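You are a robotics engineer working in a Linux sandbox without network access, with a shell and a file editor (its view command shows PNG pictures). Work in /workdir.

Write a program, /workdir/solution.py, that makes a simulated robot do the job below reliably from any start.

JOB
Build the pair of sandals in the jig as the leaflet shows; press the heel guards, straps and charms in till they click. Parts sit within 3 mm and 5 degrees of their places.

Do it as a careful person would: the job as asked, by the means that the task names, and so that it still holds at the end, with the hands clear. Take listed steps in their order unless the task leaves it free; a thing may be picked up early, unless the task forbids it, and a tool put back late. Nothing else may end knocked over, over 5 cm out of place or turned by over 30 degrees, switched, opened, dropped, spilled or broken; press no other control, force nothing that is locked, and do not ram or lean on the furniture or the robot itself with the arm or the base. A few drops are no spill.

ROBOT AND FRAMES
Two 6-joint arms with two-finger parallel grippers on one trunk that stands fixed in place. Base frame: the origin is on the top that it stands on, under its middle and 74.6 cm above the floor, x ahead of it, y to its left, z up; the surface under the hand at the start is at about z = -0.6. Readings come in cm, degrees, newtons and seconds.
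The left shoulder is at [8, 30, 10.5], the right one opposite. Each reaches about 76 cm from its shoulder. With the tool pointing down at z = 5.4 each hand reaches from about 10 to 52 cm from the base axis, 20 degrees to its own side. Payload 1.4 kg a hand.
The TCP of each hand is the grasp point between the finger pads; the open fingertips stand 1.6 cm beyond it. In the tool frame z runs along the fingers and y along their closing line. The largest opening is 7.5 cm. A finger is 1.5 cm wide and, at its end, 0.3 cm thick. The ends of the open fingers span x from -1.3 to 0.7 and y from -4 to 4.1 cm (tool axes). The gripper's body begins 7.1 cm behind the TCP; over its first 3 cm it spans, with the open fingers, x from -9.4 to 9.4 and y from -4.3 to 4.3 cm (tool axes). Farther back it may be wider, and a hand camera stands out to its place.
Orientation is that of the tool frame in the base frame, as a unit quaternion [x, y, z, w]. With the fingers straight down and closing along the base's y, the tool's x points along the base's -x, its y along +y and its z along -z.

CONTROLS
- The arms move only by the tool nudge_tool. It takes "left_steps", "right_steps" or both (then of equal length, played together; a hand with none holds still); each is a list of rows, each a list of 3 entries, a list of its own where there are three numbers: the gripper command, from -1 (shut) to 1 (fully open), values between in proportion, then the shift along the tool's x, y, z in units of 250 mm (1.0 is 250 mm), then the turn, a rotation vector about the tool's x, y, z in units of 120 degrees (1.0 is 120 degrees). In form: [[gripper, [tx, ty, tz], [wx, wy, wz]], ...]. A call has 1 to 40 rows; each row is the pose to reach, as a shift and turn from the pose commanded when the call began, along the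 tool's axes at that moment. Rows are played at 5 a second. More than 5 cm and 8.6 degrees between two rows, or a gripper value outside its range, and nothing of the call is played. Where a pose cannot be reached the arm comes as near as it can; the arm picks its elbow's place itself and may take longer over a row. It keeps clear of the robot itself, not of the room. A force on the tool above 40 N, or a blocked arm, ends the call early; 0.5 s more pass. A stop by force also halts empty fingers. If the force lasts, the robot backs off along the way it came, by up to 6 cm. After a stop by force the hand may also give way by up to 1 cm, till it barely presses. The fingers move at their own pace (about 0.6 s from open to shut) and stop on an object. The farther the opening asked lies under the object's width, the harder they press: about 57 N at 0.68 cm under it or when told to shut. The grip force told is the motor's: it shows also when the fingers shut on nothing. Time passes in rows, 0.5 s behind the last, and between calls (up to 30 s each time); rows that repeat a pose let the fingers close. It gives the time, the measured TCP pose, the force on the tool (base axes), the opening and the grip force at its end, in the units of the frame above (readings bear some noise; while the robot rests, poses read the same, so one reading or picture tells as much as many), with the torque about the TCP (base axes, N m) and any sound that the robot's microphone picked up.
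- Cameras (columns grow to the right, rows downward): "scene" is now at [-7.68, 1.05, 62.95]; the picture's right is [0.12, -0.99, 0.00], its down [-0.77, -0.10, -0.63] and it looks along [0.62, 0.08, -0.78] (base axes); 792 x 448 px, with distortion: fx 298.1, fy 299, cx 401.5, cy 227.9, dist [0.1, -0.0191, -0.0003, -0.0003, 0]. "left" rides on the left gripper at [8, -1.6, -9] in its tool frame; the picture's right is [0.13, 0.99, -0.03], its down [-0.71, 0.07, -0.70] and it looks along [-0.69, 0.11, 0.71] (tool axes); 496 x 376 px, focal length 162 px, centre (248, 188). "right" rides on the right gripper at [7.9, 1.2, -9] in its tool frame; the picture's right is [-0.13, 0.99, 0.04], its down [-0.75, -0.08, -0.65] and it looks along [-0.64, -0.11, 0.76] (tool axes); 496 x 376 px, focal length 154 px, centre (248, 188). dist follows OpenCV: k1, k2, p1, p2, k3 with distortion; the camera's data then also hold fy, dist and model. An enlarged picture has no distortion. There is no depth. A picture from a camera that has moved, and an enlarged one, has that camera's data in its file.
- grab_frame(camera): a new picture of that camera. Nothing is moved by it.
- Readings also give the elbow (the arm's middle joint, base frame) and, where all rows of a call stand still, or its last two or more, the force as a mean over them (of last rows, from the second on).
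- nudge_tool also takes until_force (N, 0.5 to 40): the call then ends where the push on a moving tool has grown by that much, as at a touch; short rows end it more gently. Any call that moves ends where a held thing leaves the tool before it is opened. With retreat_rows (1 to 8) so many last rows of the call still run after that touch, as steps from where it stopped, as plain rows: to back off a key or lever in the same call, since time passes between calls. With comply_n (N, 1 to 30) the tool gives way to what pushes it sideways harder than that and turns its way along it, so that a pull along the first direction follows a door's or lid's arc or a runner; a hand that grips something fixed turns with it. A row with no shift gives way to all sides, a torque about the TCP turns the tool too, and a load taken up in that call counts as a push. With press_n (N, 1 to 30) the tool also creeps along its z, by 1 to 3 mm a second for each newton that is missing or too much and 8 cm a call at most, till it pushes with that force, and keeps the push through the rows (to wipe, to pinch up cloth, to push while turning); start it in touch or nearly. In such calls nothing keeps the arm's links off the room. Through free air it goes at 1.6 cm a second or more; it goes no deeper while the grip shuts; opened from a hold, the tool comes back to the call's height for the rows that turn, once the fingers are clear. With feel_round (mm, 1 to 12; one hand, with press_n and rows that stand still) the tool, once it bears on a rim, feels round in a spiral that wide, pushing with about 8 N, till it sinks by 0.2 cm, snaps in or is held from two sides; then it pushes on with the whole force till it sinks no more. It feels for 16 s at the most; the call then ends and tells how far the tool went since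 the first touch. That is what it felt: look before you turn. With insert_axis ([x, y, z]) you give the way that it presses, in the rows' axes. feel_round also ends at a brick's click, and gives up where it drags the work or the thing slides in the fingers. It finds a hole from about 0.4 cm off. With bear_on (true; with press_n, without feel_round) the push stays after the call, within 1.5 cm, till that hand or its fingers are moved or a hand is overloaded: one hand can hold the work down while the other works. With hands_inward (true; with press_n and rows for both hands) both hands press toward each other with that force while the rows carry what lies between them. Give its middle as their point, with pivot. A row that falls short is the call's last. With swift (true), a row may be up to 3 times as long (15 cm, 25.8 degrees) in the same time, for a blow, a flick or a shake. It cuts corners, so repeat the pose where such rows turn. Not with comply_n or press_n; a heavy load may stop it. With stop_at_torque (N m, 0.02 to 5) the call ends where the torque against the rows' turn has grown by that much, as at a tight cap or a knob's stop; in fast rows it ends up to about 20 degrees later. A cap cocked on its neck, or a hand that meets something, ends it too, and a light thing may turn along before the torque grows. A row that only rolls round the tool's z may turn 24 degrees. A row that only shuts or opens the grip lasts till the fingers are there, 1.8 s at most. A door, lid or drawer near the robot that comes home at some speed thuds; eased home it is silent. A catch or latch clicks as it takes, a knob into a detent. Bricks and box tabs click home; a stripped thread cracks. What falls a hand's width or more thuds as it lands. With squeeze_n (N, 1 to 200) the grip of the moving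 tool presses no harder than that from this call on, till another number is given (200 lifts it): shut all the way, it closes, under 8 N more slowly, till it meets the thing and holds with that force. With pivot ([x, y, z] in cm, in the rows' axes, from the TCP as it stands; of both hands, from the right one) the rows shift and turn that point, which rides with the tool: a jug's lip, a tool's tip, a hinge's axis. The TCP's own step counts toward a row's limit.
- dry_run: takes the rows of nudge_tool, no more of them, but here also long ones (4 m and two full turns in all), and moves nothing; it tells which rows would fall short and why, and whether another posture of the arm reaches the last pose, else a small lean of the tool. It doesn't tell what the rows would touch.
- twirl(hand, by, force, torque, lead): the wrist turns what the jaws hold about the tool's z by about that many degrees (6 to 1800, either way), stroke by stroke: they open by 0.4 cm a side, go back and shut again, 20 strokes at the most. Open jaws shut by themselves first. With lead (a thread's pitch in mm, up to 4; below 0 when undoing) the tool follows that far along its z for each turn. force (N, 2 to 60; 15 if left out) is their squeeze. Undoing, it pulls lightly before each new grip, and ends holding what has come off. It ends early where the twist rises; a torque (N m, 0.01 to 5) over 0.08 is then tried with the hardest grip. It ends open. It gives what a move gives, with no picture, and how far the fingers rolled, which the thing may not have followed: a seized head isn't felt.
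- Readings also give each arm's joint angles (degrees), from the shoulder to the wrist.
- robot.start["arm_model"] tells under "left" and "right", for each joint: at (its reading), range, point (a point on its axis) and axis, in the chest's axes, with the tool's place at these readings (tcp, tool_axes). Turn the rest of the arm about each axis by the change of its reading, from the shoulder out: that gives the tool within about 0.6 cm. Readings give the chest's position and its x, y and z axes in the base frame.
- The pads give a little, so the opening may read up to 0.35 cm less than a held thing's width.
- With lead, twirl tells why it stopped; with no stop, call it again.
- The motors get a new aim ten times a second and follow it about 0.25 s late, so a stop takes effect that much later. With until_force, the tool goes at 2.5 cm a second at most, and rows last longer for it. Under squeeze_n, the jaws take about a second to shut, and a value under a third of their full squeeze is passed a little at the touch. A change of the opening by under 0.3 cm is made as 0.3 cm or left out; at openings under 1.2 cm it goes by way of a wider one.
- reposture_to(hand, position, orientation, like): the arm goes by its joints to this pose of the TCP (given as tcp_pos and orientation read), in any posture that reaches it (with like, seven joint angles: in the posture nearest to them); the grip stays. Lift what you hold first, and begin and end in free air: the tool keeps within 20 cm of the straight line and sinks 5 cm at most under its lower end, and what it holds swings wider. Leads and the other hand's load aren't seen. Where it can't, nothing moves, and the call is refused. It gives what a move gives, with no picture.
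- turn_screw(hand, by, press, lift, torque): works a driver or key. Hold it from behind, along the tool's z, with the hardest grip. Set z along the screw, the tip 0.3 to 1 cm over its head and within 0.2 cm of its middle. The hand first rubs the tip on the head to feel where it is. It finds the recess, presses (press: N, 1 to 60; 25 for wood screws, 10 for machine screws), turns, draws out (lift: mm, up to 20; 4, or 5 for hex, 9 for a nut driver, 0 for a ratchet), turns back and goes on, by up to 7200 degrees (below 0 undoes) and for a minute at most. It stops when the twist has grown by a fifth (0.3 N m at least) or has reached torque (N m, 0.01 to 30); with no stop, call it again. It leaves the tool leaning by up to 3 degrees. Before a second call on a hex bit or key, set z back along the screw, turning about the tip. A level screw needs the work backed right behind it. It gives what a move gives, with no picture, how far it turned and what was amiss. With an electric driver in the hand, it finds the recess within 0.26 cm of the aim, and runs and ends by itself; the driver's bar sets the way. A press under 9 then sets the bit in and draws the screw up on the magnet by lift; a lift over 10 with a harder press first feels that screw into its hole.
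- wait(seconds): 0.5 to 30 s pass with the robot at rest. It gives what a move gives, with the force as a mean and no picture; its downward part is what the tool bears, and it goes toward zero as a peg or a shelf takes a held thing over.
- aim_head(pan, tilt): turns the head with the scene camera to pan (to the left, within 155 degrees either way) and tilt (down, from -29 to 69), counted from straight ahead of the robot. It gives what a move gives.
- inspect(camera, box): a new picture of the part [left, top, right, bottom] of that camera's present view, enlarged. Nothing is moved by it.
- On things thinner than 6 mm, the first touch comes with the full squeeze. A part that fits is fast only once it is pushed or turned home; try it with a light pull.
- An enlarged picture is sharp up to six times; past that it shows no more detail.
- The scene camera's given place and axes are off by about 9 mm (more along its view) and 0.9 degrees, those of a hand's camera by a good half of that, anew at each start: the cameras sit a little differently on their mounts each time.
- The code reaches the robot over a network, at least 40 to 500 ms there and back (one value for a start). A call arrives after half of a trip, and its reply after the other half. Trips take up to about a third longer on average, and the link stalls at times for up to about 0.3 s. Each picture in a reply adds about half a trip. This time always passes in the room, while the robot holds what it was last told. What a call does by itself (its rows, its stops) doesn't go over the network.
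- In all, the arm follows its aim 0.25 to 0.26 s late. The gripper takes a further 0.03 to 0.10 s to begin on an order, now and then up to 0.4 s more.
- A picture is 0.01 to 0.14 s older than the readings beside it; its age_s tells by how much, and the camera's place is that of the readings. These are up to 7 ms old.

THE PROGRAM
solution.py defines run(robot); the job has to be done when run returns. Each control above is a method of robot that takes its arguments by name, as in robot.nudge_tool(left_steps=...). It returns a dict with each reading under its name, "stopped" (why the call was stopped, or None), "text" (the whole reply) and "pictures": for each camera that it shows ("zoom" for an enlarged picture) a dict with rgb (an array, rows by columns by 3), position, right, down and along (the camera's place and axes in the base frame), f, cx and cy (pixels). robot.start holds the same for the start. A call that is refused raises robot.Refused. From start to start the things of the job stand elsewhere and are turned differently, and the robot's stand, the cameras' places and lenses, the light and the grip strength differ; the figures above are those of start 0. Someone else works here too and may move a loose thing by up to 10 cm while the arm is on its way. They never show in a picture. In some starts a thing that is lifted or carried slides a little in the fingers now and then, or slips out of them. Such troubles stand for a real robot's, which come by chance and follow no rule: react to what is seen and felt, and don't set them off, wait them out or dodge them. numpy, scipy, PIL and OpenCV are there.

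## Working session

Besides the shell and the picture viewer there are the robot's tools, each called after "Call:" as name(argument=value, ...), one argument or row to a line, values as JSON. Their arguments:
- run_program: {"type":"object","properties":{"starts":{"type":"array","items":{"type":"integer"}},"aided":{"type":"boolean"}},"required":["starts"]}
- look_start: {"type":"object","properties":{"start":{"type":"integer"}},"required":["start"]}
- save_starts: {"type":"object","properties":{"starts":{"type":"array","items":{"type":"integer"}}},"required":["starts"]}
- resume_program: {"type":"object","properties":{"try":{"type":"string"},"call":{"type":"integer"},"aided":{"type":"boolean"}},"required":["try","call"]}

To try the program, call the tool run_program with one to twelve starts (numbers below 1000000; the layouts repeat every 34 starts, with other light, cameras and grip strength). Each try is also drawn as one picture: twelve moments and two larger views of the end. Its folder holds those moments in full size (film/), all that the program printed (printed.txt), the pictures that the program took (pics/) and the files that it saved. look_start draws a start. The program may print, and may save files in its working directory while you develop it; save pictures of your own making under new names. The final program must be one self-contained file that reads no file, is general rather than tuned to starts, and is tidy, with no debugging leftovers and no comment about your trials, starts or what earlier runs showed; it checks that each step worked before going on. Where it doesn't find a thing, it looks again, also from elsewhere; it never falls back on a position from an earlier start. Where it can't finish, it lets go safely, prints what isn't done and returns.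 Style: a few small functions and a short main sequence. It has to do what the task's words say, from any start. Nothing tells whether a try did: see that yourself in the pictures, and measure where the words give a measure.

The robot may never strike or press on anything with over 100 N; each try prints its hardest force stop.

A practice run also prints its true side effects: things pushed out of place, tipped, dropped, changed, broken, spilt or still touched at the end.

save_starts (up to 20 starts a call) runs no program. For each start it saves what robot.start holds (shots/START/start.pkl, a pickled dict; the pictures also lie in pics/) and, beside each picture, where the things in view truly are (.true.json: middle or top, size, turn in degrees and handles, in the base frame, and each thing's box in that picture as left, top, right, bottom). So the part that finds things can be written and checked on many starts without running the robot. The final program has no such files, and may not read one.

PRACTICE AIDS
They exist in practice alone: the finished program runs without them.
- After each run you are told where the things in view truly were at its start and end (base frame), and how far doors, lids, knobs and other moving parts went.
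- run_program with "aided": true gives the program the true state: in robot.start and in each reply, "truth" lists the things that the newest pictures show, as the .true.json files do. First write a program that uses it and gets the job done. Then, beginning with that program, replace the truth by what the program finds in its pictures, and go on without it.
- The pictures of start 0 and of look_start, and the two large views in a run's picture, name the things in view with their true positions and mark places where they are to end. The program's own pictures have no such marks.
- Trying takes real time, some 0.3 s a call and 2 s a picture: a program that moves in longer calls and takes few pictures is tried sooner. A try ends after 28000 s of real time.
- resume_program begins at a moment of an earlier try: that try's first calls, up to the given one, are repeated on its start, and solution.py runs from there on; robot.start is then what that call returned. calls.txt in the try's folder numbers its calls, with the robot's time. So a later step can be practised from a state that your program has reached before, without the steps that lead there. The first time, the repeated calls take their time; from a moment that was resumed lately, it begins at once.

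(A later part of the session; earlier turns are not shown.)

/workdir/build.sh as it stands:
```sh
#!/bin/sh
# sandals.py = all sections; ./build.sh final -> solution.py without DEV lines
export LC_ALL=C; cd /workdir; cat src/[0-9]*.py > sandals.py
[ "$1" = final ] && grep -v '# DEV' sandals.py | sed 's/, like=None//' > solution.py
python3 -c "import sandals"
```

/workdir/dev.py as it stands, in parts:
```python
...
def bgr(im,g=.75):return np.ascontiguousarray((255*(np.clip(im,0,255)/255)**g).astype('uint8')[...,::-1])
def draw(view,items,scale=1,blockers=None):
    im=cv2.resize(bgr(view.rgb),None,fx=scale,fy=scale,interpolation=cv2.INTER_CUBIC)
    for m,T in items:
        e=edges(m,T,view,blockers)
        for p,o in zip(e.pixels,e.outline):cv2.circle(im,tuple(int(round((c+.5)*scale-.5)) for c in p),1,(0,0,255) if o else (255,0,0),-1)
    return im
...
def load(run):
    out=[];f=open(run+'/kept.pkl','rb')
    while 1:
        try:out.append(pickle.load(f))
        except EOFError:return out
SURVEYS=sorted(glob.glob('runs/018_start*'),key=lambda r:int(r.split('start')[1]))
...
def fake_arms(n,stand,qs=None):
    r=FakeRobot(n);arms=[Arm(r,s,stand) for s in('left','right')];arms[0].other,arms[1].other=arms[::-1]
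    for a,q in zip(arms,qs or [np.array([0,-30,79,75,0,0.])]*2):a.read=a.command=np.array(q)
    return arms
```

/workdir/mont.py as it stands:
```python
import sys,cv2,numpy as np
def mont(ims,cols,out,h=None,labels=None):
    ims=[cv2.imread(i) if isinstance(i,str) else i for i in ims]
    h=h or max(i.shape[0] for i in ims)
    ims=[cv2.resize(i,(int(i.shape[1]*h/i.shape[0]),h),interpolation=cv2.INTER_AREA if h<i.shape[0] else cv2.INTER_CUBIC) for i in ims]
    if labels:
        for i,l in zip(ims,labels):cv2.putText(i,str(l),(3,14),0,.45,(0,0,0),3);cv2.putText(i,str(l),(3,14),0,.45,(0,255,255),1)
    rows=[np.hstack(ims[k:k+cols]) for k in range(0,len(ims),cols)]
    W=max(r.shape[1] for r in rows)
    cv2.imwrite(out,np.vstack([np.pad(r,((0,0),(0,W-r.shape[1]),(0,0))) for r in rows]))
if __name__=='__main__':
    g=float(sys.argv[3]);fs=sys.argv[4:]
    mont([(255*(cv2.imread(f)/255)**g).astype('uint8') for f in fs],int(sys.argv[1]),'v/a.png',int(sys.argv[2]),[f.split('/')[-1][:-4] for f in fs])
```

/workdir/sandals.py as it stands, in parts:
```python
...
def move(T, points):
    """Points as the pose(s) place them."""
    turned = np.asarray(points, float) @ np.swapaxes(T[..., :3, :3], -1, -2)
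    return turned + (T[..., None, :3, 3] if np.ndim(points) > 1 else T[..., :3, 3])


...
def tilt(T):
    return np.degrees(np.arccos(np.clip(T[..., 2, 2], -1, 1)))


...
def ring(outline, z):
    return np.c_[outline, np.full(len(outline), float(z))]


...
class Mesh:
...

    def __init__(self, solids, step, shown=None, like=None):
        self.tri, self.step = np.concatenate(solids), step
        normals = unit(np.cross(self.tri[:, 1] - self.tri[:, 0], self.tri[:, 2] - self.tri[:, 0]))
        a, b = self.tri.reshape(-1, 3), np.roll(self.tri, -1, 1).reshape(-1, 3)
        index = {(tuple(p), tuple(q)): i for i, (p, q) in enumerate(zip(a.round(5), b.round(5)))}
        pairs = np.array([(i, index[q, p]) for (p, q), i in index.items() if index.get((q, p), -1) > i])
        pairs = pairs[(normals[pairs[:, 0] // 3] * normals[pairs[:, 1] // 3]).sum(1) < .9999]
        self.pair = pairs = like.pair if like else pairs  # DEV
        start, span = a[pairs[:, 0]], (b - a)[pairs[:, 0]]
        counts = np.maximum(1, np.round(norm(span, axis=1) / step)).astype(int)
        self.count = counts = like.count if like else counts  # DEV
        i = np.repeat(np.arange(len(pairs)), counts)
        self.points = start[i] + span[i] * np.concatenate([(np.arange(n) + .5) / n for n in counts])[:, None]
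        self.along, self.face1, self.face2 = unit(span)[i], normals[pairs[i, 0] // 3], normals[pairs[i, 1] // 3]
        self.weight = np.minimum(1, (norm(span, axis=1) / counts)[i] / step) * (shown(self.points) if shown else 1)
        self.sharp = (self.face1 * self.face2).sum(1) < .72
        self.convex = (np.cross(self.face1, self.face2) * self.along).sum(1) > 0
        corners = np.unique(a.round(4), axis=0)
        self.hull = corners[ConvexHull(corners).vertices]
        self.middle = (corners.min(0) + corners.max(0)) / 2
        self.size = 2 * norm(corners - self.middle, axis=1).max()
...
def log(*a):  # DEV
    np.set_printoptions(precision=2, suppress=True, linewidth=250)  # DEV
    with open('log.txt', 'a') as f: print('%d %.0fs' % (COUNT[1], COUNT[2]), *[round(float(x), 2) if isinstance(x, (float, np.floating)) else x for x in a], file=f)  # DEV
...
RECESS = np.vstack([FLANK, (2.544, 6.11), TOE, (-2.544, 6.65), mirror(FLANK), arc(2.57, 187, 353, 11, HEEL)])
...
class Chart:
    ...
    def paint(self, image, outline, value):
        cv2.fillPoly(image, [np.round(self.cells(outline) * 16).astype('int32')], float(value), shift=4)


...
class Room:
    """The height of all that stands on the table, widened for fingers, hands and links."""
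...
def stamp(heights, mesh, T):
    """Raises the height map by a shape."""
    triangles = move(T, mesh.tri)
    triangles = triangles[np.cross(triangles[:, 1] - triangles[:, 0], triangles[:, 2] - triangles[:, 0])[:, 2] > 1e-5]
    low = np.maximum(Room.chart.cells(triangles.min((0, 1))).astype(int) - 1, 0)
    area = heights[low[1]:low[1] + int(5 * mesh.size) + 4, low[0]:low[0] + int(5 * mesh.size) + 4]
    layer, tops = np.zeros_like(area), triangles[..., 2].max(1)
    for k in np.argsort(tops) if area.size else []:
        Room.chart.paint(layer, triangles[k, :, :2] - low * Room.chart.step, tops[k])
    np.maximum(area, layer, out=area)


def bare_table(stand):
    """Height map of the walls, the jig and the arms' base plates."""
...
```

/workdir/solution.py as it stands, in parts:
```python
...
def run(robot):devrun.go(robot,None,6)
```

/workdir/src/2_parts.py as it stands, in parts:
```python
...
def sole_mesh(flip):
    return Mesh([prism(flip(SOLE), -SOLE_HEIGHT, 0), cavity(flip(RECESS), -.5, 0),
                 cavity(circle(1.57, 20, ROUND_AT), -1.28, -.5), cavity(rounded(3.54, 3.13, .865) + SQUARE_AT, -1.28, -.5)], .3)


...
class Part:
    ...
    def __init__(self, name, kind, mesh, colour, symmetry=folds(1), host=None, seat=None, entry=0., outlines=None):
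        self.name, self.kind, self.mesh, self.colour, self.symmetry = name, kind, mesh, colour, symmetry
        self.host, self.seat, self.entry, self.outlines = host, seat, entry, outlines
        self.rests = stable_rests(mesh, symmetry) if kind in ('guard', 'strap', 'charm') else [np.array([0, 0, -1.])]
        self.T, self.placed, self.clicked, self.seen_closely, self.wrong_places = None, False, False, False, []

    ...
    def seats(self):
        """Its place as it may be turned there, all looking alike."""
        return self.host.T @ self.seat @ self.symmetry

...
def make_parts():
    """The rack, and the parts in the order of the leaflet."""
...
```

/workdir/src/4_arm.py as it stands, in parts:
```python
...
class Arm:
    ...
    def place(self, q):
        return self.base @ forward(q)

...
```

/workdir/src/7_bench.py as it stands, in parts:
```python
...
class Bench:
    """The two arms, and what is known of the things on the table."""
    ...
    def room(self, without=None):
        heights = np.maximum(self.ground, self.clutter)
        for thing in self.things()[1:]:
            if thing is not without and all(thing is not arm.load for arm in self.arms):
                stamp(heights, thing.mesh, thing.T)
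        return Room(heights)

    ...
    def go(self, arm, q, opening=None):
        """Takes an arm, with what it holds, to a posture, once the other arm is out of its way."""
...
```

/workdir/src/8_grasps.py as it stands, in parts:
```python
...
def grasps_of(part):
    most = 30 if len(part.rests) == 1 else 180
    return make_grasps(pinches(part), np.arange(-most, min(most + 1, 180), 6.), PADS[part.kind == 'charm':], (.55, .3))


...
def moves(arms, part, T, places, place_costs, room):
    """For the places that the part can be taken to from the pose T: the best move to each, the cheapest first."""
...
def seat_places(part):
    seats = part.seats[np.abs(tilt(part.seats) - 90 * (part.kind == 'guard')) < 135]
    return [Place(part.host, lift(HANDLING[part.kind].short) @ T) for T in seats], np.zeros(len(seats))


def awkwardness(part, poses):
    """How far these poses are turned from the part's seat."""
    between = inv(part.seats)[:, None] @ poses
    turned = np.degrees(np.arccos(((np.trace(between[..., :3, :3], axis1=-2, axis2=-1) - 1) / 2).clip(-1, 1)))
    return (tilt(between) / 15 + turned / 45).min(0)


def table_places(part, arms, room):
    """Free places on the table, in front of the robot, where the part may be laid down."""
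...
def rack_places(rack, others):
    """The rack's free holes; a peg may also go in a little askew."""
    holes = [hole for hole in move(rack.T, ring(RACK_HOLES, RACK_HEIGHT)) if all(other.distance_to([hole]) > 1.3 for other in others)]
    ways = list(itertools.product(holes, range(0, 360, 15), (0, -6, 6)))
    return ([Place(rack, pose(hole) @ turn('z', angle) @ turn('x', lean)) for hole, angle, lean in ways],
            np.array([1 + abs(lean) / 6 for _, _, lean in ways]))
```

```bash
cd /workdir; wc -l src/*.py devrun.py; cat solution.py; ./build.sh
cat > t25.py <<'E'
from dev import *
import sys,sandals
sandals.log=lambda *a:0
for r in SURVEYS[:2]:
    w=[d for d in load(r) if d['tag']=='whole'][0];F,U=pickle.load(open(r+'/found.pkl','rb'))
    b=Bench.__new__(Bench);b.stand=w['stand'];b.arms=fake_arms(r.split('start')[1],b.stand);b.rack,b.parts=make_parts();b.jig=b.parts[0].host;b.ground=bare_table(b.stand);b.clutter=0*U;b.active=None
    for a in b.arms:a.home=a.q
    for p in [b.rack]+b.parts:p.T=F[p.name]
    for p in b.parts:
        if p.T is None:continue
        t0=time.time();room=b.room(p);t1=time.time();o=moves(b.arms,p,p.T,*seat_places(p),room);t2=time.time()
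        s='%-22s n%5d room %.2f plan %.2f '%(p.name,len(grasps_of(p).pose),t1-t0,t2-t1)
        if o:s+='direct %s %.1f tool %.0f %.0f w %.2f %.2f'%(o[0].arm.side,o[0].cost,180-tilt(p.T@o[0].grasp),180-tilt(o[0].place.T@o[0].grasp),o[0].width,o[0].opening)
        else:
            pl,c=table_places(p,b.arms,room)
            if p.kind=='charm':h,hc=rack_places(b.rack,[]);pl,c=pl+h,np.r_[c,hc]
            o=moves(b.arms,p,p.T,pl,c+awkwardness(p,np.array([x.T for x in pl])),room);s+='aside %d places %d %.2fs'%(len(pl),len(o),time.time()-t2)
            if o:s+=' %s %.1f %s tilt %.0f tool %.0f %.0f'%(o[0].arm.side,o[0].cost,o[0].place.host and 'rack',tilt(o[0].place.T),180-tilt(p.T@o[0].grasp),180-tilt(o[0].place.T@o[0].grasp))
        print(s,'| tilt %.0f'%tilt(p.T));p.T=p.seats[0];p.placed=True
E
python3 t25.py
```

```text
  179 src/1_geometry.py
   15 src/1z_dev.py
  161 src/2_parts.py
  209 src/3_vision.py
  244 src/4_arm.py
  210 src/5_survey.py
  149 src/6_moves.py
  214 src/7_bench.py
  131 src/8_grasps.py
  257 src/9_skills.py
   37 devrun.py
 1806 total
import sys
sys.path.insert(0,'/workdir')
import devrun
def run(robot):devrun.go(robot,None,6)
left sole              n  660 room 0.02 plan 0.04 direct right 1.4 tool 6 6 w 6.60 7.50 | tilt 1
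right sole             n  660 room 0.02 plan 0.02 aside 168 places 21 0.07s left 4.1 None tilt 0 tool 6 6 | tilt 0
left round cushion     n 2640 room 0.02 plan 0.49 aside 288 places 100 0.32s left 4.4 None tilt 0 tool 1 0 | tilt 1
left square cushion    n 1760 room 0.02 plan 0.14 aside 288 places 69 0.22s right 4.4 None tilt 0 tool 1 0 | tilt 1
right round cushion    n 2640 room 0.02 plan 0.55 aside 288 places 128 0.22s left 3.8 None tilt 0 tool 1 0 | tilt 1
right square cushion   n 1760 room 0.02 plan 0.11 aside 288 places 0 0.12s | tilt 0
left footbed           n  880 room 0.02 plan 0.05 direct left 1.9 tool 1 0 w 4.94 6.04 | tilt 1
right footbed          n  880 room 0.02 plan 0.05 aside 243 places 0 0.07s | tilt 1
orange heel guard      n 6000 room 0.02 plan 0.03 aside 864 places 48 0.12s right 8.5 None tilt 0 tool 42 48 | tilt 90
teal heel guard        n 6000 room 0.02 plan 0.06 aside 864 places 0 0.07s | tilt 90
orange strap           n 2400 room 0.02 plan 0.03 direct right 2.2 tool 11 12 w 5.84 6.94 | tilt 1
teal strap             n 2400 room 0.02 plan 0.04 direct left 3.0 tool 6 6 w 5.60 6.70 | tilt 1
blue ball charm        n19200 room 0.02 plan 0.49 direct right 3.4 tool 19 18 w 1.55 2.65 | tilt 1
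yellow star charm      n19200 room 0.02 plan 0.70 direct left 2.2 tool 1 0 w 1.58 2.68 | tilt 1
green diamond charm    n11520 room 0.02 plan 0.24 aside 1584 places 0 0.26s | tilt 1
red heart charm        n17280 room 0.02 plan 0.08 aside 3888 places 0 0.12s | tilt 90
purple flower charm    n19200 room 0.02 plan 0.18 direct left 4.6 tool 25 24 w 1.50 2.60 | tilt 1
left sole              n  660 room 0.02 plan 0.04 aside 95 places 26 0.10s left 4.4 None tilt 0 tool 6 6 | tilt 4
right sole             n  660 room 0.02 plan 0.01 aside 129 places 17 0.05s left 4.5 None tilt 0 tool 12 12 | tilt 0
left round cushion     n 2640 room 0.02 plan 0.41 aside 288 places 94 0.26s right 3.8 None tilt 0 tool 1 0 | tilt 1
left square cushion    n 1760 room 0.02 plan 0.15 aside 288 places 111 0.22s right 3.4 None tilt 0 tool 1 0 | tilt 1
right round cushion    n 2640 room 0.02 plan 0.96 aside 288 places 89 0.19s left 3.8 None tilt 0 tool 1 0 | tilt 1
right square cushion   n 1760 room 0.02 plan 0.09 aside 288 places 0 0.10s | tilt 1
left footbed           n  880 room 0.02 plan 0.03 aside 228 places 33 0.07s right 3.3 None tilt 0 tool 1 0 | tilt 1
right footbed          n  880 room 0.02 plan 0.04 direct left 2.3 tool 0 0 w 4.94 6.04 | tilt 0
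orange heel guard      n 6000 room 0.02 plan 0.05 aside 864 places 57 0.11s left 11.4 None tilt 90 tool 18 19 | tilt 90
teal heel guard        n 6000 room 0.02 plan 0.07 aside 864 places 138 0.18s right 11.3 None tilt 90 tool 6 7 | tilt 91
orange strap           n 2400 room 0.02 plan 0.06 direct left 2.2 tool 0 0 w 5.60 6.70 | tilt 0
teal strap             n 2400 room 0.02 plan 0.03 direct left 2.8 tool 6 6 w 5.60 6.70 | tilt 0
white cloud charm      n13440 room 0.02 plan 0.04 aside 4464 places 87 0.22s left 13.2 None tilt 60 tool 29 0 | tilt 89
blue ball charm        n19200 room 0.02 plan 0.45 direct left 2.4 tool 7 6 w 1.55 2.65 | tilt 1
yellow star charm      n19200 room 0.02 plan 0.12 aside 1584 places 0 0.15s | tilt 90
green diamond charm    n11520 room 0.02 plan 0.24 direct left 1.9 tool 2 0 w 1.34 2.44 | tilt 2
red heart charm        n17280 room 0.02 plan 0.10 aside 3888 places 0 0.15s | tilt 90
purple flower charm    n19200 room 0.02 plan 0.09 aside 1584 places 0 0.13s | tilt 89
```

```bash
cd /workdir; cat > sub.py <<'E'
def sub(f,a,b,n=1):
    import glob
    f=glob.glob('/workdir/src/%s*.py'%f)[0] if len(f)<4 else f
    s=open(f).read();assert a in s,(f,a);open(f,'w').write(s.replace(a,b) if n==0 else s.replace(a,b,n))
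def between(f,a,b,new):
    import glob
    f=glob.glob('/workdir/src/%s*.py'%f)[0]
    s=open(f).read();i=s.index(a);j=s.index(b,i+1) if b else len(s);open(f,'w').write(s[:i]+new+s[j:])
E
python3 - <<'E'
from sub import *
sub('1_',"def __init__(self, solids, step, shown=None, like=None):\n        self.tri, self.step = np.concatenate(solids), step","def __init__(self, solids, step, shown=None, floors=(), like=None):\n        self.tri, self.step, self.floors = np.concatenate(solids), step, floors")
sub('2_',"SQUARE_AT, -1.28, -.5)], .3)","SQUARE_AT, -1.28, -.5)], .3,\n                floors=[ring(flip(RECESS), -.5)])")
sub('6_',"    np.maximum(area, layer, out=area)","    for floor in mesh.floors:\n        Room.chart.paint(layer, move(T, floor)[:, :2] - low * Room.chart.step, move(T, floor)[:, 2].max())\n    np.maximum(area, layer, out=area)")
E
./build.sh; python3 t25.py | grep cushion; sed -i 's/None,6/None,8/' solution.py
```

```text
left round cushion     n 2640 room 0.02 plan 0.32 direct left 3.8 tool 1 0 w 2.95 4.05 | tilt 1
left square cushion    n 1760 room 0.02 plan 0.15 direct right 3.7 tool 6 6 w 3.87 4.97 | tilt 1
right round cushion    n 2640 room 0.02 plan 0.21 direct left 3.2 tool 1 0 w 2.95 4.05 | tilt 1
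right square cushion   n 1760 room 0.02 plan 0.11 aside 288 places 0 0.12s | tilt 0
left round cushion     n 2640 room 0.02 plan 0.30 direct right 4.3 tool 19 18 w 2.95 4.05 | tilt 1
left square cushion    n 1760 room 0.02 plan 0.15 direct left 3.4 tool 1 0 w 2.97 4.07 | tilt 1
right round cushion    n 2640 room 0.02 plan 0.18 direct left 3.4 tool 1 0 w 2.95 4.05 | tilt 1
right square cushion   n 1760 room 0.02 plan 0.08 aside 288 places 0 0.09s | tilt 1
```

Call:
run_program(
  starts=[0,3],
  aided=true,
)

```text
start 0: the program ran to its end; ended at 501 s after 273 calls; force stops 0; side effects: none; picture: runs/023_start0/film.png
truly, at the start (base frame, cm): left-foot sandal sole middle [42.6, -45.7, 0.5], turned -108.0 degrees; round heel cushion middle [41.9, 19.6, -0.2], turned 24.0 degrees; square toe cushion middle [21.4, 4.5, -0.2], turned 162.0 degrees; left-foot footbed middle [20.2, 20.3, -0.1], turned 94.0 degrees; right-foot sandal sole middle [35.5, 40.5, 0.5], turned -61.0 degrees; round heel cushion middle [38.9, -17.7, -0.2], turned -42.0 degrees; square toe cushion middle [46.6, -20.1, -0.2], turned 146.0 degrees; right-foot footbed middle [58.6, -26.1, -0.1], turned 175.0 degrees; orange heel guard middle [33.8, -26.8, 0.5], turned 134.0 degrees; orange sandal strap middle [33.3, 15.5, 1.7], turned 85.0 degrees; yellow star charm middle [21.1, -10.3, 0.1], turned -25.0 degrees; blue ball charm middle [38.1, -14.3, 0.5], turned 117.0 degrees; white cloud charm middle [45.8, 10.0, 0.0], turned 38.0 degrees; teal heel guard middle [15.2, -7.8, 0.5], turned -8.0 degrees; teal sandal strap middle [17.3, -31.9, 1.7], turned -153.0 degrees; purple flower charm middle [60.1, -26.5, 1.0], turned 105.0 degrees
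truly, at the end (base frame, cm): left-foot sandal sole middle [42.0, -45.3, 0.5], turned -109.0 degrees; round heel cushion middle [41.9, 19.6, -0.2], turned 24.0 degrees; square toe cushion middle [21.4, 4.5, -0.2], turned 162.0 degrees; left-foot footbed middle [20.2, 20.3, -0.1], turned 94.0 degrees; right-foot sandal sole middle [35.5, 40.5, 0.5], turned -61.0 degrees; round heel cushion middle [38.9, -17.7, -0.2], turned -42.0 degrees; square toe cushion middle [46.6, -20.1, -0.2], turned 146.0 degrees; right-foot footbed middle [58.6, -26.1, -0.1], turned 175.0 degrees; orange heel guard middle [33.8, -26.8, 0.5], turned 134.0 degrees; orange sandal strap middle [33.3, 15.5, 1.7], turned 85.0 degrees; yellow star charm middle [21.1, -10.3, 0.1], turned -25.0 degrees; blue ball charm middle [38.1, -14.3, 0.5], turned 117.0 degrees; white cloud charm middle [45.8, 10.0, 0.0], turned 38.0 degrees; teal heel guard middle [15.2, -7.8, 0.5], turned -8.0 degrees; teal sandal strap middle [17.3, -31.9, 1.7], turned -153.0 degrees; purple flower charm middle [60.1, -26.5, 1.0], turned 105.0 degrees
left sole: the left sole does not sit in the hand as it should
left sole: the left sole does not sit in the hand as it should
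left sole: the left sole does not sit in the hand as it should
left sole: the left sole does not sit in the hand as it should
left sole: the left sole does not sit in the hand as it should
left sole: the left sole does not sit in the hand as it should
left sole: the left sole does not sit in the hand as it should
left sole: the left sole does not sit in the hand as it should
left sole: the left sole does not sit in the hand as it should
left sole: the left sole does not sit in the hand as it should
left sole: the left sole does not sit in the hand as it should
left sole: the left sole does not sit in the hand as it should
gave up the left sole could not be fitted

start 3: the program ran to its end; ended at 476 s after 328 calls; force stops 0; side effects: none; picture: runs/023_start3/film.png
truly, at the start (base frame, cm): left-foot sandal sole middle [11.1, -13.1, 0.6], turned 33.0 degrees; round heel cushion middle [33.1, 40.7, 0.0], turned 57.0 degrees; square toe cushion middle [20.6, 32.1, 0.0], turned -78.0 degrees; left-foot footbed middle [39.4, -24.5, 0.0], turned 135.0 degrees; right-foot sandal sole middle [51.9, 46.7, 0.6], turned 104.0 degrees; round heel cushion middle [29.9, -18.4, 0.0], turned 37.0 degrees; square toe cushion middle [24.9, -6.4, 0.0], turned -178.0 degrees; right-foot footbed middle [47.4, 33.3, 0.0], turned -130.0 degrees; orange heel guard middle [22.3, 23.9, 0.7], turned 96.0 degrees; orange sandal strap middle [14.5, 13.1, 1.9], turned 38.0 degrees; yellow star charm middle [31.3, 1.5, 0.7], turned 135.0 degrees; blue ball charm middle [36.3, 24.5, 0.3], turned 8.0 degrees; white cloud charm middle [60.9, 27.9, 0.1], turned -163.0 degrees; teal heel guard middle [24.6, -22.2, 0.7], turned 132.0 degrees; teal sandal strap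 middle [44.4, 23.2, 1.9], turned 25.0 degrees; purple flower charm middle [43.8, 6.0, 0.7], turned 177.0 degrees
truly, at the end (base frame, cm): left-foot sandal sole middle [11.1, -13.1, 0.6], turned 33.0 degrees; round heel cushion middle [33.1, 40.7, 0.0], turned 57.0 degrees; square toe cushion middle [20.6, 32.1, 0.0], turned -78.0 degrees; left-foot footbed middle [39.4, -24.5, 0.0], turned 135.0 degrees; right-foot sandal sole middle [51.9, 46.7, 0.6], turned 104.0 degrees; round heel cushion middle [29.9, -18.4, 0.0], turned 37.0 degrees; square toe cushion middle [24.9, -6.4, 0.0], turned -178.0 degrees; right-foot footbed middle [47.4, 33.3, 0.0], turned -130.0 degrees; orange heel guard middle [22.3, 23.9, 0.7], turned 96.0 degrees; orange sandal strap middle [14.5, 13.1, 1.9], turned 38.0 degrees; yellow star charm middle [16.1, -1.8, 0.2], turned -151.0 degrees; blue ball charm middle [36.3, 24.5, 0.3], turned 8.0 degrees; white cloud charm middle [60.9, 27.9, 0.1], turned -163.0 degrees; teal heel guard middle [24.6, -22.2, 0.7], turned 132.0 degrees; teal sandal strap middle [44.4, 23.2, 1.9], turned 25.0 degrees; purple flower charm middle [43.8, 6.0, 0.7], turned 177.0 degrees
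left sole: no hand gets at the red heart charm
left sole: no hand gets at the red heart charm
left sole: no hand gets at the red heart charm
left sole: no hand gets at the red heart charm
left sole: no hand gets at the red heart charm
left sole: no hand gets at the red heart charm
left sole: the left sole is not where it was seen
left sole: the left sole is not where it was seen
left sole: no hand gets at the red heart charm
left sole: no hand gets at the red heart charm
left sole: no hand gets at the red heart charm
gave up the left sole could not be fitted
```

```bash
cd /workdir; cat > snaps.py <<'E'
from dev import *
import sys
def loadsnap(run,n):
    d=pickle.load(open(f'/workdir/runs/{run}/snaps/{int(n):04d}.pkl','rb'));d['view'].rgb=cv2.imdecode(d['view'].rgb,1);return d
rack,parts=make_parts();P={p.name:p for p in [rack,parts[0].host]+parts}
if __name__=='__main__':
    fs=[];run=None
    for a in sys.argv[2:]:
        if 'start' in a:run=a;continue
        d=loadsnap(run,a);s=600/d['view'].rgb.shape[1]
        f=f'v/s_{run[-7:]}_{a}.png';cv2.imwrite(f,draw(d['view'],[(P[d['name']].mesh,d['T'])],s,d['blockers']));fs.append(f)
    import subprocess;subprocess.run(['python3','mont.py',sys.argv[1],'380','1',*fs])
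E
grep -v "jig " runs/023_start0/log.txt | cut -c1-200 | sed -n '1,45p' | grep -v options; echo; grep -v "jig \|options" runs/023_start3/log.txt | cut -c1-200 | sed -n '1,60p'
```

```text
26 8s overview 0.83 [ 0.09  0.93 -0.81 -0.08  0.21 -0.56] [159. 158. 157.]
49 68s calibrated left [0.82 0.6  0.89 1.32 1.68 1.2 ] [167.25 159.25 155.25]
51 75s touch left -0.42
77 133s calibrated right [0.9  0.45 1.94 0.95 1.52 0.55] [138.5  136.25 136.  ]
79 142s touch right 0.04
80 144s == left sole real 106 cpu 13
82 148s  recognise left sole -> left sole 0.86 [ 0.42  0.29 -0.16  1.09  1.52  0.08] tilt 2.57 low -0.22
82 148s  direct left sole right 1.97 tool 2.57 0.0 width 6.6 7.5
85 153s   refit left sole 0.63 [-0.16  0.04 -0.01 -1.04 -2.67  0.4 ]
87 159s   settle 0.21 [-0.11 -0.05 -0.17 -0.36  0.04  0.09]
88 162s   settle 0.11 [ 0.06 -0.04  0.08 -0.08 -0.08  0.01]
89 165s   settle 0.17 [-0.04 -0.13  0.09 -0.21 -0.14 -0.02]
90 168s   settle 0.15 [ 0.1  -0.02 -0.12  0.02  0.24 -0.3 ]
91 170s  gripped left sole width 6.11 of 6.6 force 26.9 [-0.08  0.04  0.01  0.02 -0.01  0.24]
93 172s   refit left sole 0.4 [ 0.2   0.08 -0.36  3.34  1.88 -0.8 ]
94 172s   refit left sole 0.35 [ 0.17  0.12 -0.42  3.29  0.89 -0.48]
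94 172s TROUBLE left sole the left sole does not sit in the hand as it should
99 181s  recognise left sole -> left sole 0.81 [-0.18 -0.07 -0.07  2.36  3.1  -0.3 ] tilt 3.62 low -0.4
99 181s  direct left sole right 2.04 tool 3.62 0.0 width 6.6 7.5
102 186s   refit left sole 0.64 [ 0.15  0.07  0.08 -1.88 -3.34  0.04]
104 192s   settle 0.28 [ 0.13  0.02 -0.25 -0.07 -0.02 -0.19]
105 195s   settle 0.15 [-0.06 -0.12 -0.04 -0.21  0.02  0.1 ]
106 198s   settle 0.32 [ 0.04 -0.15 -0.28 -0.35 -0.01  0.  ]
107 202s   settle 0.19 [-0.15  0.11 -0.05  0.08 -0.09  0.1 ]
108 204s  gripped left sole width 6.08 of 6.6 force 26.7 [-0.04  0.03  0.05  0.01 -0.02  0.1 ]
110 206s   refit left sole 0.37 [ 0.19  0.04 -0.46  3.01  1.75 -0.33]
111 206s   refit left sole 0.37 [ 0.18  0.09 -0.51  3.    1.31 -0.1 ]
111 206s TROUBLE left sole the left sole does not sit in the hand as it should
116 215s  recognise left sole -> left sole 0.83 [-0.17 -0.05 -0.19  2.6   3.11  0.25] tilt 3.74 low -0.46
116 215s  direct left sole right 2.05 tool 3.74 0.0 width 6.6 7.5

26 8s overview 0.78 [-0.49  0.48 -0.88 -0.29 -0.21 -0.43] [102. 112. 109.]
50 72s calibrated left [0.9  0.75 1.55 1.41 0.93 0.87] [132.75 133.75 128.5 ]
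52 79s touch left -0.0
76 127s calibrated right [0.44 0.74 0.73 0.34 0.63 0.64] [106.5 114.  111.5]
78 136s touch right -0.12
79 138s == left sole real 103 cpu 13
81 141s  recognise left sole -> left sole 0.88 [-0.01 -0.19 -0.15 -1.51 -4.08  0.13] tilt 0.49 low -0.14
83 144s  recognise yellow star charm -> yellow star charm 0.82 [-0.07  0.34 -0.54 -1.71  0.04 -0.31] tilt 89.81 low 0.28
85 147s  recognise rack -> rack 0.62 [ 0.29  0.06  0.1   1.17 -2.39 -1.71] tilt 2.52 low -0.24
85 147s  aside yellow star charm left 11.36 None [ 17.47 -12.88   0.52] tilt 45.94 tool 23.85 20.06
89 157s   refit yellow star charm 0.66 [-0.04 -0.14 -0.1  -1.28  0.79  0.23]
91 162s   settle 0.18 [ 0.06 -0.06 -0.16 -0.25 -0.02 -0.14]
92 165s   settle 0.24 [-0.13 -0.13 -0.15 -0.28  0.08  0.17]
93 169s   settle 0.12 [-0.07 -0.05 -0.08 -0.18  0.09  0.11]
94 172s   settle 0.14 [ 0.02 -0.07 -0.12  0.04 -0.03 -0.11]
95 173s  gripped yellow star charm width 1.51 of 1.65 force 51.8 [-0.06  0.02  0.01  0.01 -0.01  0.08]
97 175s   refit yellow star charm 0.53 [-0.03  0.   -0.03 -1.05  0.25  0.84]
97 175s  put yellow star charm None 8.43 [ 17.47 -12.88   0.52] grasp off [-0.06  0.07 -0.07 -0.52  0.79 -1.13]
100 185s   refit yellow star charm 0.55 [-0.02  0.01  0.01 -0.68  0.92 -2.24]
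107 203s  recognise left sole -> right sole 0.8 [-0.09  0.11 -0.24  2.17  3.33 -0.55] tilt 3.48 low -0.58
110 210s  recognise left sole -> right sole 0.84 [-0.64  0.13 -0.66 -1.85  4.29 -3.57] tilt 4.74 low -0.73
112 216s  recognise left sole -> left sole 0.67 [ 0.   -0.02  0.53 -2.22 -0.35 -0.99] tilt 2.57 low -0.09
114 221s  recognise red heart charm -> red heart charm 0.86 [   0.34    0.33   -1.     -2.22   -4.45 -179.41] tilt 89.69 low 0.12
115 221s  recognise purple flower charm -> purple flower charm 0.65 [-0.2   0.4  -0.55  3.79  1.32 -3.82] tilt 89.32 low 0.36
115 221s TROUBLE left sole no hand gets at the red heart charm
118 229s  recognise left sole -> right sole 0.79 [ 0.02  0.05 -0.41  0.8   0.7   1.12] tilt 3.29 low -0.5
121 236s  recognise left sole -> right sole 0.82 [-0.   -0.03  0.07  0.19 -1.25  0.14] tilt 3.59 low -0.54
124 244s  recognise left sole -> left sole 0.87 [ 0.05 -0.09  0.12 -0.67 -3.62  0.46] tilt 0.41 low -0.13
127 251s  recognise red heart charm -> red heart charm 0.85 [ 0.06 -0.01  0.14  0.49  0.08 -0.05] tilt 89.47 low 0.26
127 251s TROUBLE left sole no hand gets at the red heart charm
130 259s  recognise left sole -> right sole 0.81 [-0.03 -0.09 -0.13  2.36 -0.27 -1.03] tilt 2.24 low -0.57
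133 266s  recognise left sole -> right sole 0.83 [-0.01 -0.06 -0.02  0.24 -0.42  0.17] tilt 3.1 low -0.52
135 272s  recognise left sole -> left sole 0.58 [-0.25  0.36  0.14 -5.74 -5.42 -0.04] tilt 7.06 low -0.49
137 277s  recognise red heart charm -> red heart charm 0.85 [ 0.03 -0.07 -0.02 -0.39  0.03 -0.01] tilt 89.56 low 0.23
137 277s TROUBLE left sole no hand gets at the red heart charm
140 284s  recognise left sole -> right sole 0.79 [ 0.22 -0.2  -0.2   3.92  8.23  0.54] tilt 2.17 low -0.47
143 292s  recognise left sole -> right sole 0.82 [ 0.04  0.09 -0.   -0.34  0.74 -0.11] tilt 3.9 low -0.59
145 297s  recognise left sole -> left sole 0.63 [ -0.28   0.18   0.27  -3.84 -10.45   1.04] tilt 9.02 low -0.57
147 302s  recognise red heart charm -> red heart charm 0.84 [-0.09  0.12  0.04  0.51 -0.13  0.25] tilt 89.54 low 0.28
147 302s TROUBLE left sole no hand gets at the red heart charm
150 310s  recognise left sole -> left sole 0.89 [ 0.31 -0.22 -0.08  3.23  8.15 -0.8 ] tilt 0.32 low -0.13
153 317s  recognise red heart charm -> red heart charm 0.84 [ 0.12 -0.08 -0.02 -0.21  0.12 -0.25] tilt 89.48 low 0.25
153 317s TROUBLE left sole no hand gets at the red heart charm
156 325s  recognise left sole -> left sole 0.88 [ 0.05 -0.07 -0.02  0.28 -0.37 -0.  ] tilt 0.53 low -0.17
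159 333s  recognise red heart charm -> red heart charm 0.84 [-0.03 -0.03  0.01 -0.07 -0.02 -0.01] tilt 89.51 low 0.26
159 333s TROUBLE left sole no hand gets at the red heart charm
162 340s  recognise left sole -> right sole 0.8 [-0.09  0.15 -0.18  0.88  2.01 -0.28] tilt 1.72 low -0.42
165 348s  recognise left sole -> right sole 0.81 [-0.01 -0.02  0.03  0.02 -0.07  0.06] tilt 3.84 low -0.55
167 353s  recognise left sole -> right sole 0.68 [  0.89  -0.02  -0.64   2.01 -10.65   2.64] tilt 9.6 low -2.07
167 353s TROUBLE left sole the left sole is not where it was seen
188 358s overview 0.78 [-0.49  0.48 -0.88 -0.29 -0.22 -0.42] [103. 113. 111.]
210 366s overview 0.78 [-0.49  0.48 -0.88 -0.3  -0.2  -0.42] [ 99. 109. 106.]
232 376s overview 0.78 [-0.48  0.47 -0.86 -0.33 -0.23 -0.44] [102. 112. 110.]
234 384s  recognise left sole -> right sole 0.88 [-0.87  0.23 -0.64 -2.16  4.16 -2.44] tilt 4.92 low -0.65
237 392s  recognise left sole -> right sole 0.72 [-0.84 -0.22  0.71 -0.45  8.02 -3.2 ] tilt 2.64 low -0.62
240 398s  recognise left sole -> right sole 0.5 [ 0.22 -0.16  0.14  2.35 -4.23  0.33] tilt 0.1 low -0.14
240 398s TROUBLE left sole the left sole is not where it was seen
262 405s overview 0.77 [-0.49  0.48 -0.88 -0.29 -0.22 -0.43] [103. 113. 111.]
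284 413s overview 0.78 [-0.49  0.48 -0.87 -0.31 -0.2  -0.43] [ 99. 109. 107.]
306 423s overview 0.79 [-0.48  0.47 -0.87 -0.33 -0.22 -0.43] [102. 112. 110.]
```

```bash
cd /workdir; python3 snaps.py 3 023_start0 82 85 93 023_start3 81 107 97
```

```text
(no output)
```

View /workdir/v/a.png

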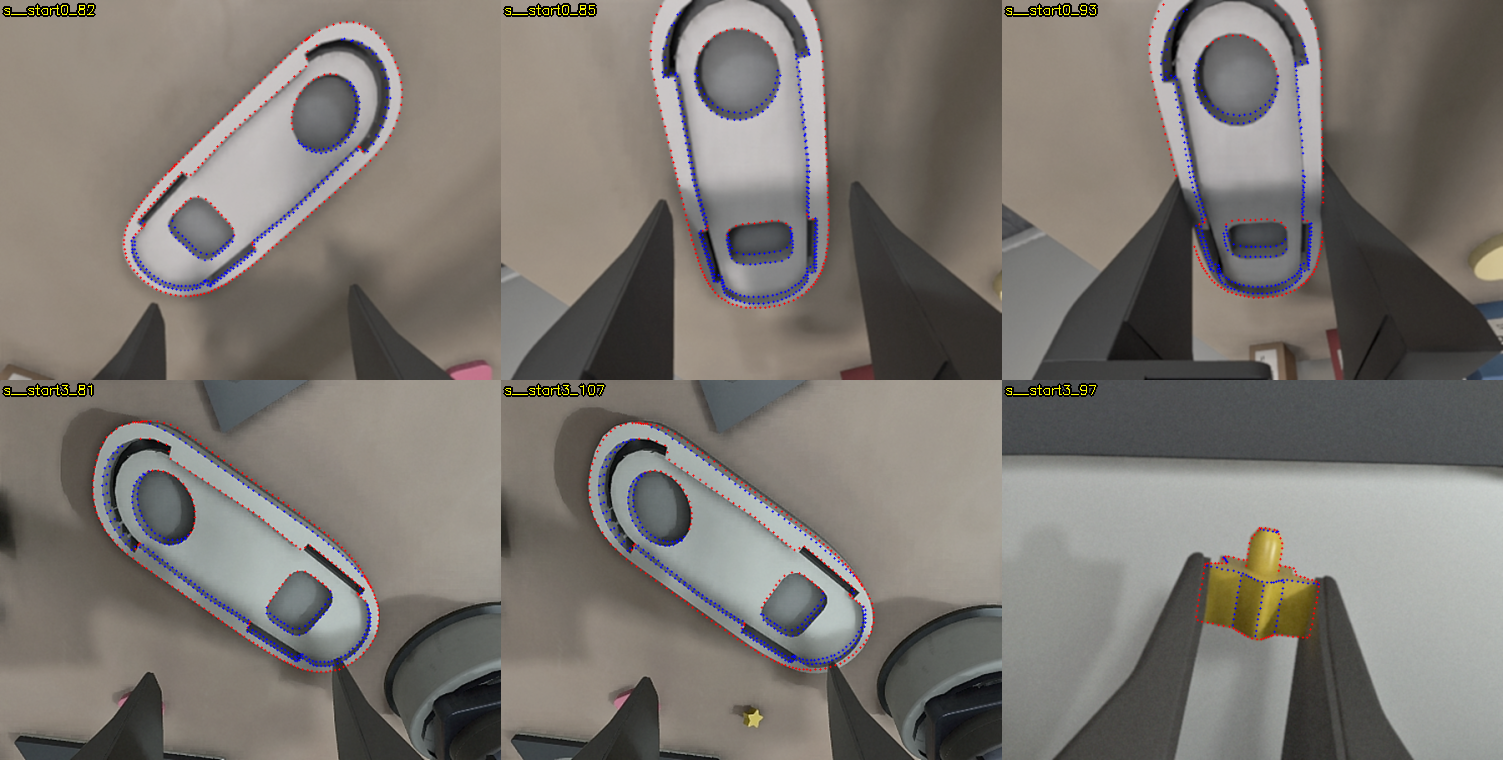

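```bash
cd /workdir; cat bundle.py; cat t21.py; python3 - <<'E'
from snaps import *
fs=[]
for run,n in(('023_start3',81),('023_start3',112),('023_start3',135),('023_start0',85)):
    d=loadsnap(run,n);f=f'v/r{n}.png';cv2.imwrite(f,cv2.resize(bgr(d['view'].rgb,.6),None,fx=2,fy=2,interpolation=cv2.INTER_CUBIC));fs.append(f)
import subprocess;subprocess.run(['python3','mont.py','2','680','1',*fs])
E
```

```text
from dev import *
def bundle(make,x,items,sx,iters=8,levels=(0,.37,.88),sz=.1):
    """items: [view,T]; returns x"""
    x=np.array(x,float);x0=x.copy();base=make(x,None);n=len(x)
    for it in range(iters):
        m=make(x,base);dP=np.stack([(make(x+1e-4*e,base).points-m.points)/1e-4 for e in np.eye(n)],-1)
        A=np.diag(np.ones(n)/np.array(sx)**2);b=A@(x0-x);sc=[];zs=[]
        scale=2 if it<2 else 1.3;width=scale*(1.5 if it<4 else 1.)
        for item in items:
            v,T=item;T,s=fit(m,T,[v],(.3,.3,.3,5,5,8),scales=(2,1.3));item[1]=T;sc.append(s)
            f=edges(m,T,v);r=match_edges(m,T,v,f,*scan(v,f,scale),width);J,(miss,worth,w)=r[:,:6],r[:,6:].T
            Js=np.einsum('ia,ab,ibk->ik',J[:,:3],T[:3,:3],dP[f.index]);W=w*worth/(worth+.15)/(4*width**2)
            F=np.c_[J,Js];H=F.T*W@F;g=F.T*W@miss;H[:6,:6]+=np.diag([1,1,1,.01,.01,.01])
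            low=move(T,m.hull)[:,2].min();z=min(levels,key=lambda l:abs(l-low));zs.append(low-z)
            if abs(low-z)<.3:
                k=move(T,m.points)[:,2].argmin();j=np.r_[0,0,1,0,0,0,T[2,:3]@dP[k]];H+=np.outer(j,j)/sz**2;g+=j*(z-low)/sz**2
            K=np.linalg.solve(H[:6,:6],np.c_[H[:6,6:],g[:6]]);A+=H[6:,6:]-H[6:,:6]@K[:,:-1];b+=g[6:]-H[6:,:6]@K[:,-1]
        x+=np.linalg.solve(A,b)
    print('score %.3f'%np.mean(sc),'z',np.array(zs));return x
from bundle import *
from t17 import locate
C=pickle.load(open('closeups.pkl','rb'))
def run(name,make,x0,sx,O,col,reach=2.2,least=.5,**k):
    m=make(np.array(x0,float),None);items=[]
    for d in C[name]:
        v=handview(d);s2,s,sc,T=locate(m,O,v,d['note'][1],col or d['note'][0].split()[0],reach)
        if s>least:items.append([v,T])
    x=bundle(make,x0,items,sx,**k);print(name,len(items),x.round(3).tolist());return make(x,None),items
def g(x,like):
    ri,ro,h,a=x;section=np.array([(ri,h),(ro,h),(ro,0),(ri,0)])
    return Mesh([loft(*[np.c_[np.outer(section[:,0],way),section[:,1]] for way in arc(1,180+a,360-a,13)])],.15,None,like)
ims=[]
def add(m,items):
    for v,T in items[::len(items)//4][:4]:
        c=v.cropped(move(T,m.middle),m.size*1.1);ims.append(cv2.resize(draw(c,[(m,T)],300/c.size[0]),(300,300)))
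add(*run('guard',g,[2.25,2.53,3.6,11],[.1,.1,.1,2],orientations([np.array([0,-1.,0])],folds(1),12),None,levels=(0,),sz=.05))
up=[np.array([0,0,-1.])]
add(*run('round',lambda x,l:Mesh([prism(circle(x[0],24),0,x[1])],.12,None,l),[1.5,.8],[.1,.1],orientations(up,folds(36),12),'blue',sz=.05))
add(*run('square',lambda x,l:Mesh([prism(rounded(*x[:3]),0,x[3])],.12,None,l),[3.4,3,.8,.8],[.1]*4,orientations(up,folds(2),10),'pink',sz=.05))
def rk(x,l):
    L,W,H,p,r=x
    return Mesh([prism(rounded(L,W,.03,2),0,H)]+[cavity(circle(r,12,(p*(k-2.5),0)),H-.5,H) for k in range(6)],.2,None,l)
x0=[21.5,2.4,1.5,3.6,.3];m=rk(x0,None);items=[]
for r in SURVEYS:
    hs=[d for d in C['rack'] if d['run']==r.split('start')[1]]
    if not hs:continue
    v,w,G=survey_of(r);ch=Chart((-25,5),(25,35),.2)
    sc,T=peaks(ch,0,*match_outlines(v,ch,1.5,[RACK],np.arange(-40,41,2)),1,1)[0];T,s=fit(m,T,[v.cropped(T[:3,3],30)],(1,1,.05,.2,.2,5));print('%.2f %.2f'%(sc,s),gap(np.eye(4),T))
    for d in hs:
        h=handview(d);T2,s=fit(m,T,[h],(.5,.5,.3,1,1,2),scales=(5,3,2,1))
        if s>.4:items.append([h,T2])
x=bundle(rk,x0,items,[.3,.2,.5,.1,.1],levels=(0,),sz=.05);print(len(items),x.round(3));add(rk(x,None),items)
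mont(ims,4,'v/a.png')
```

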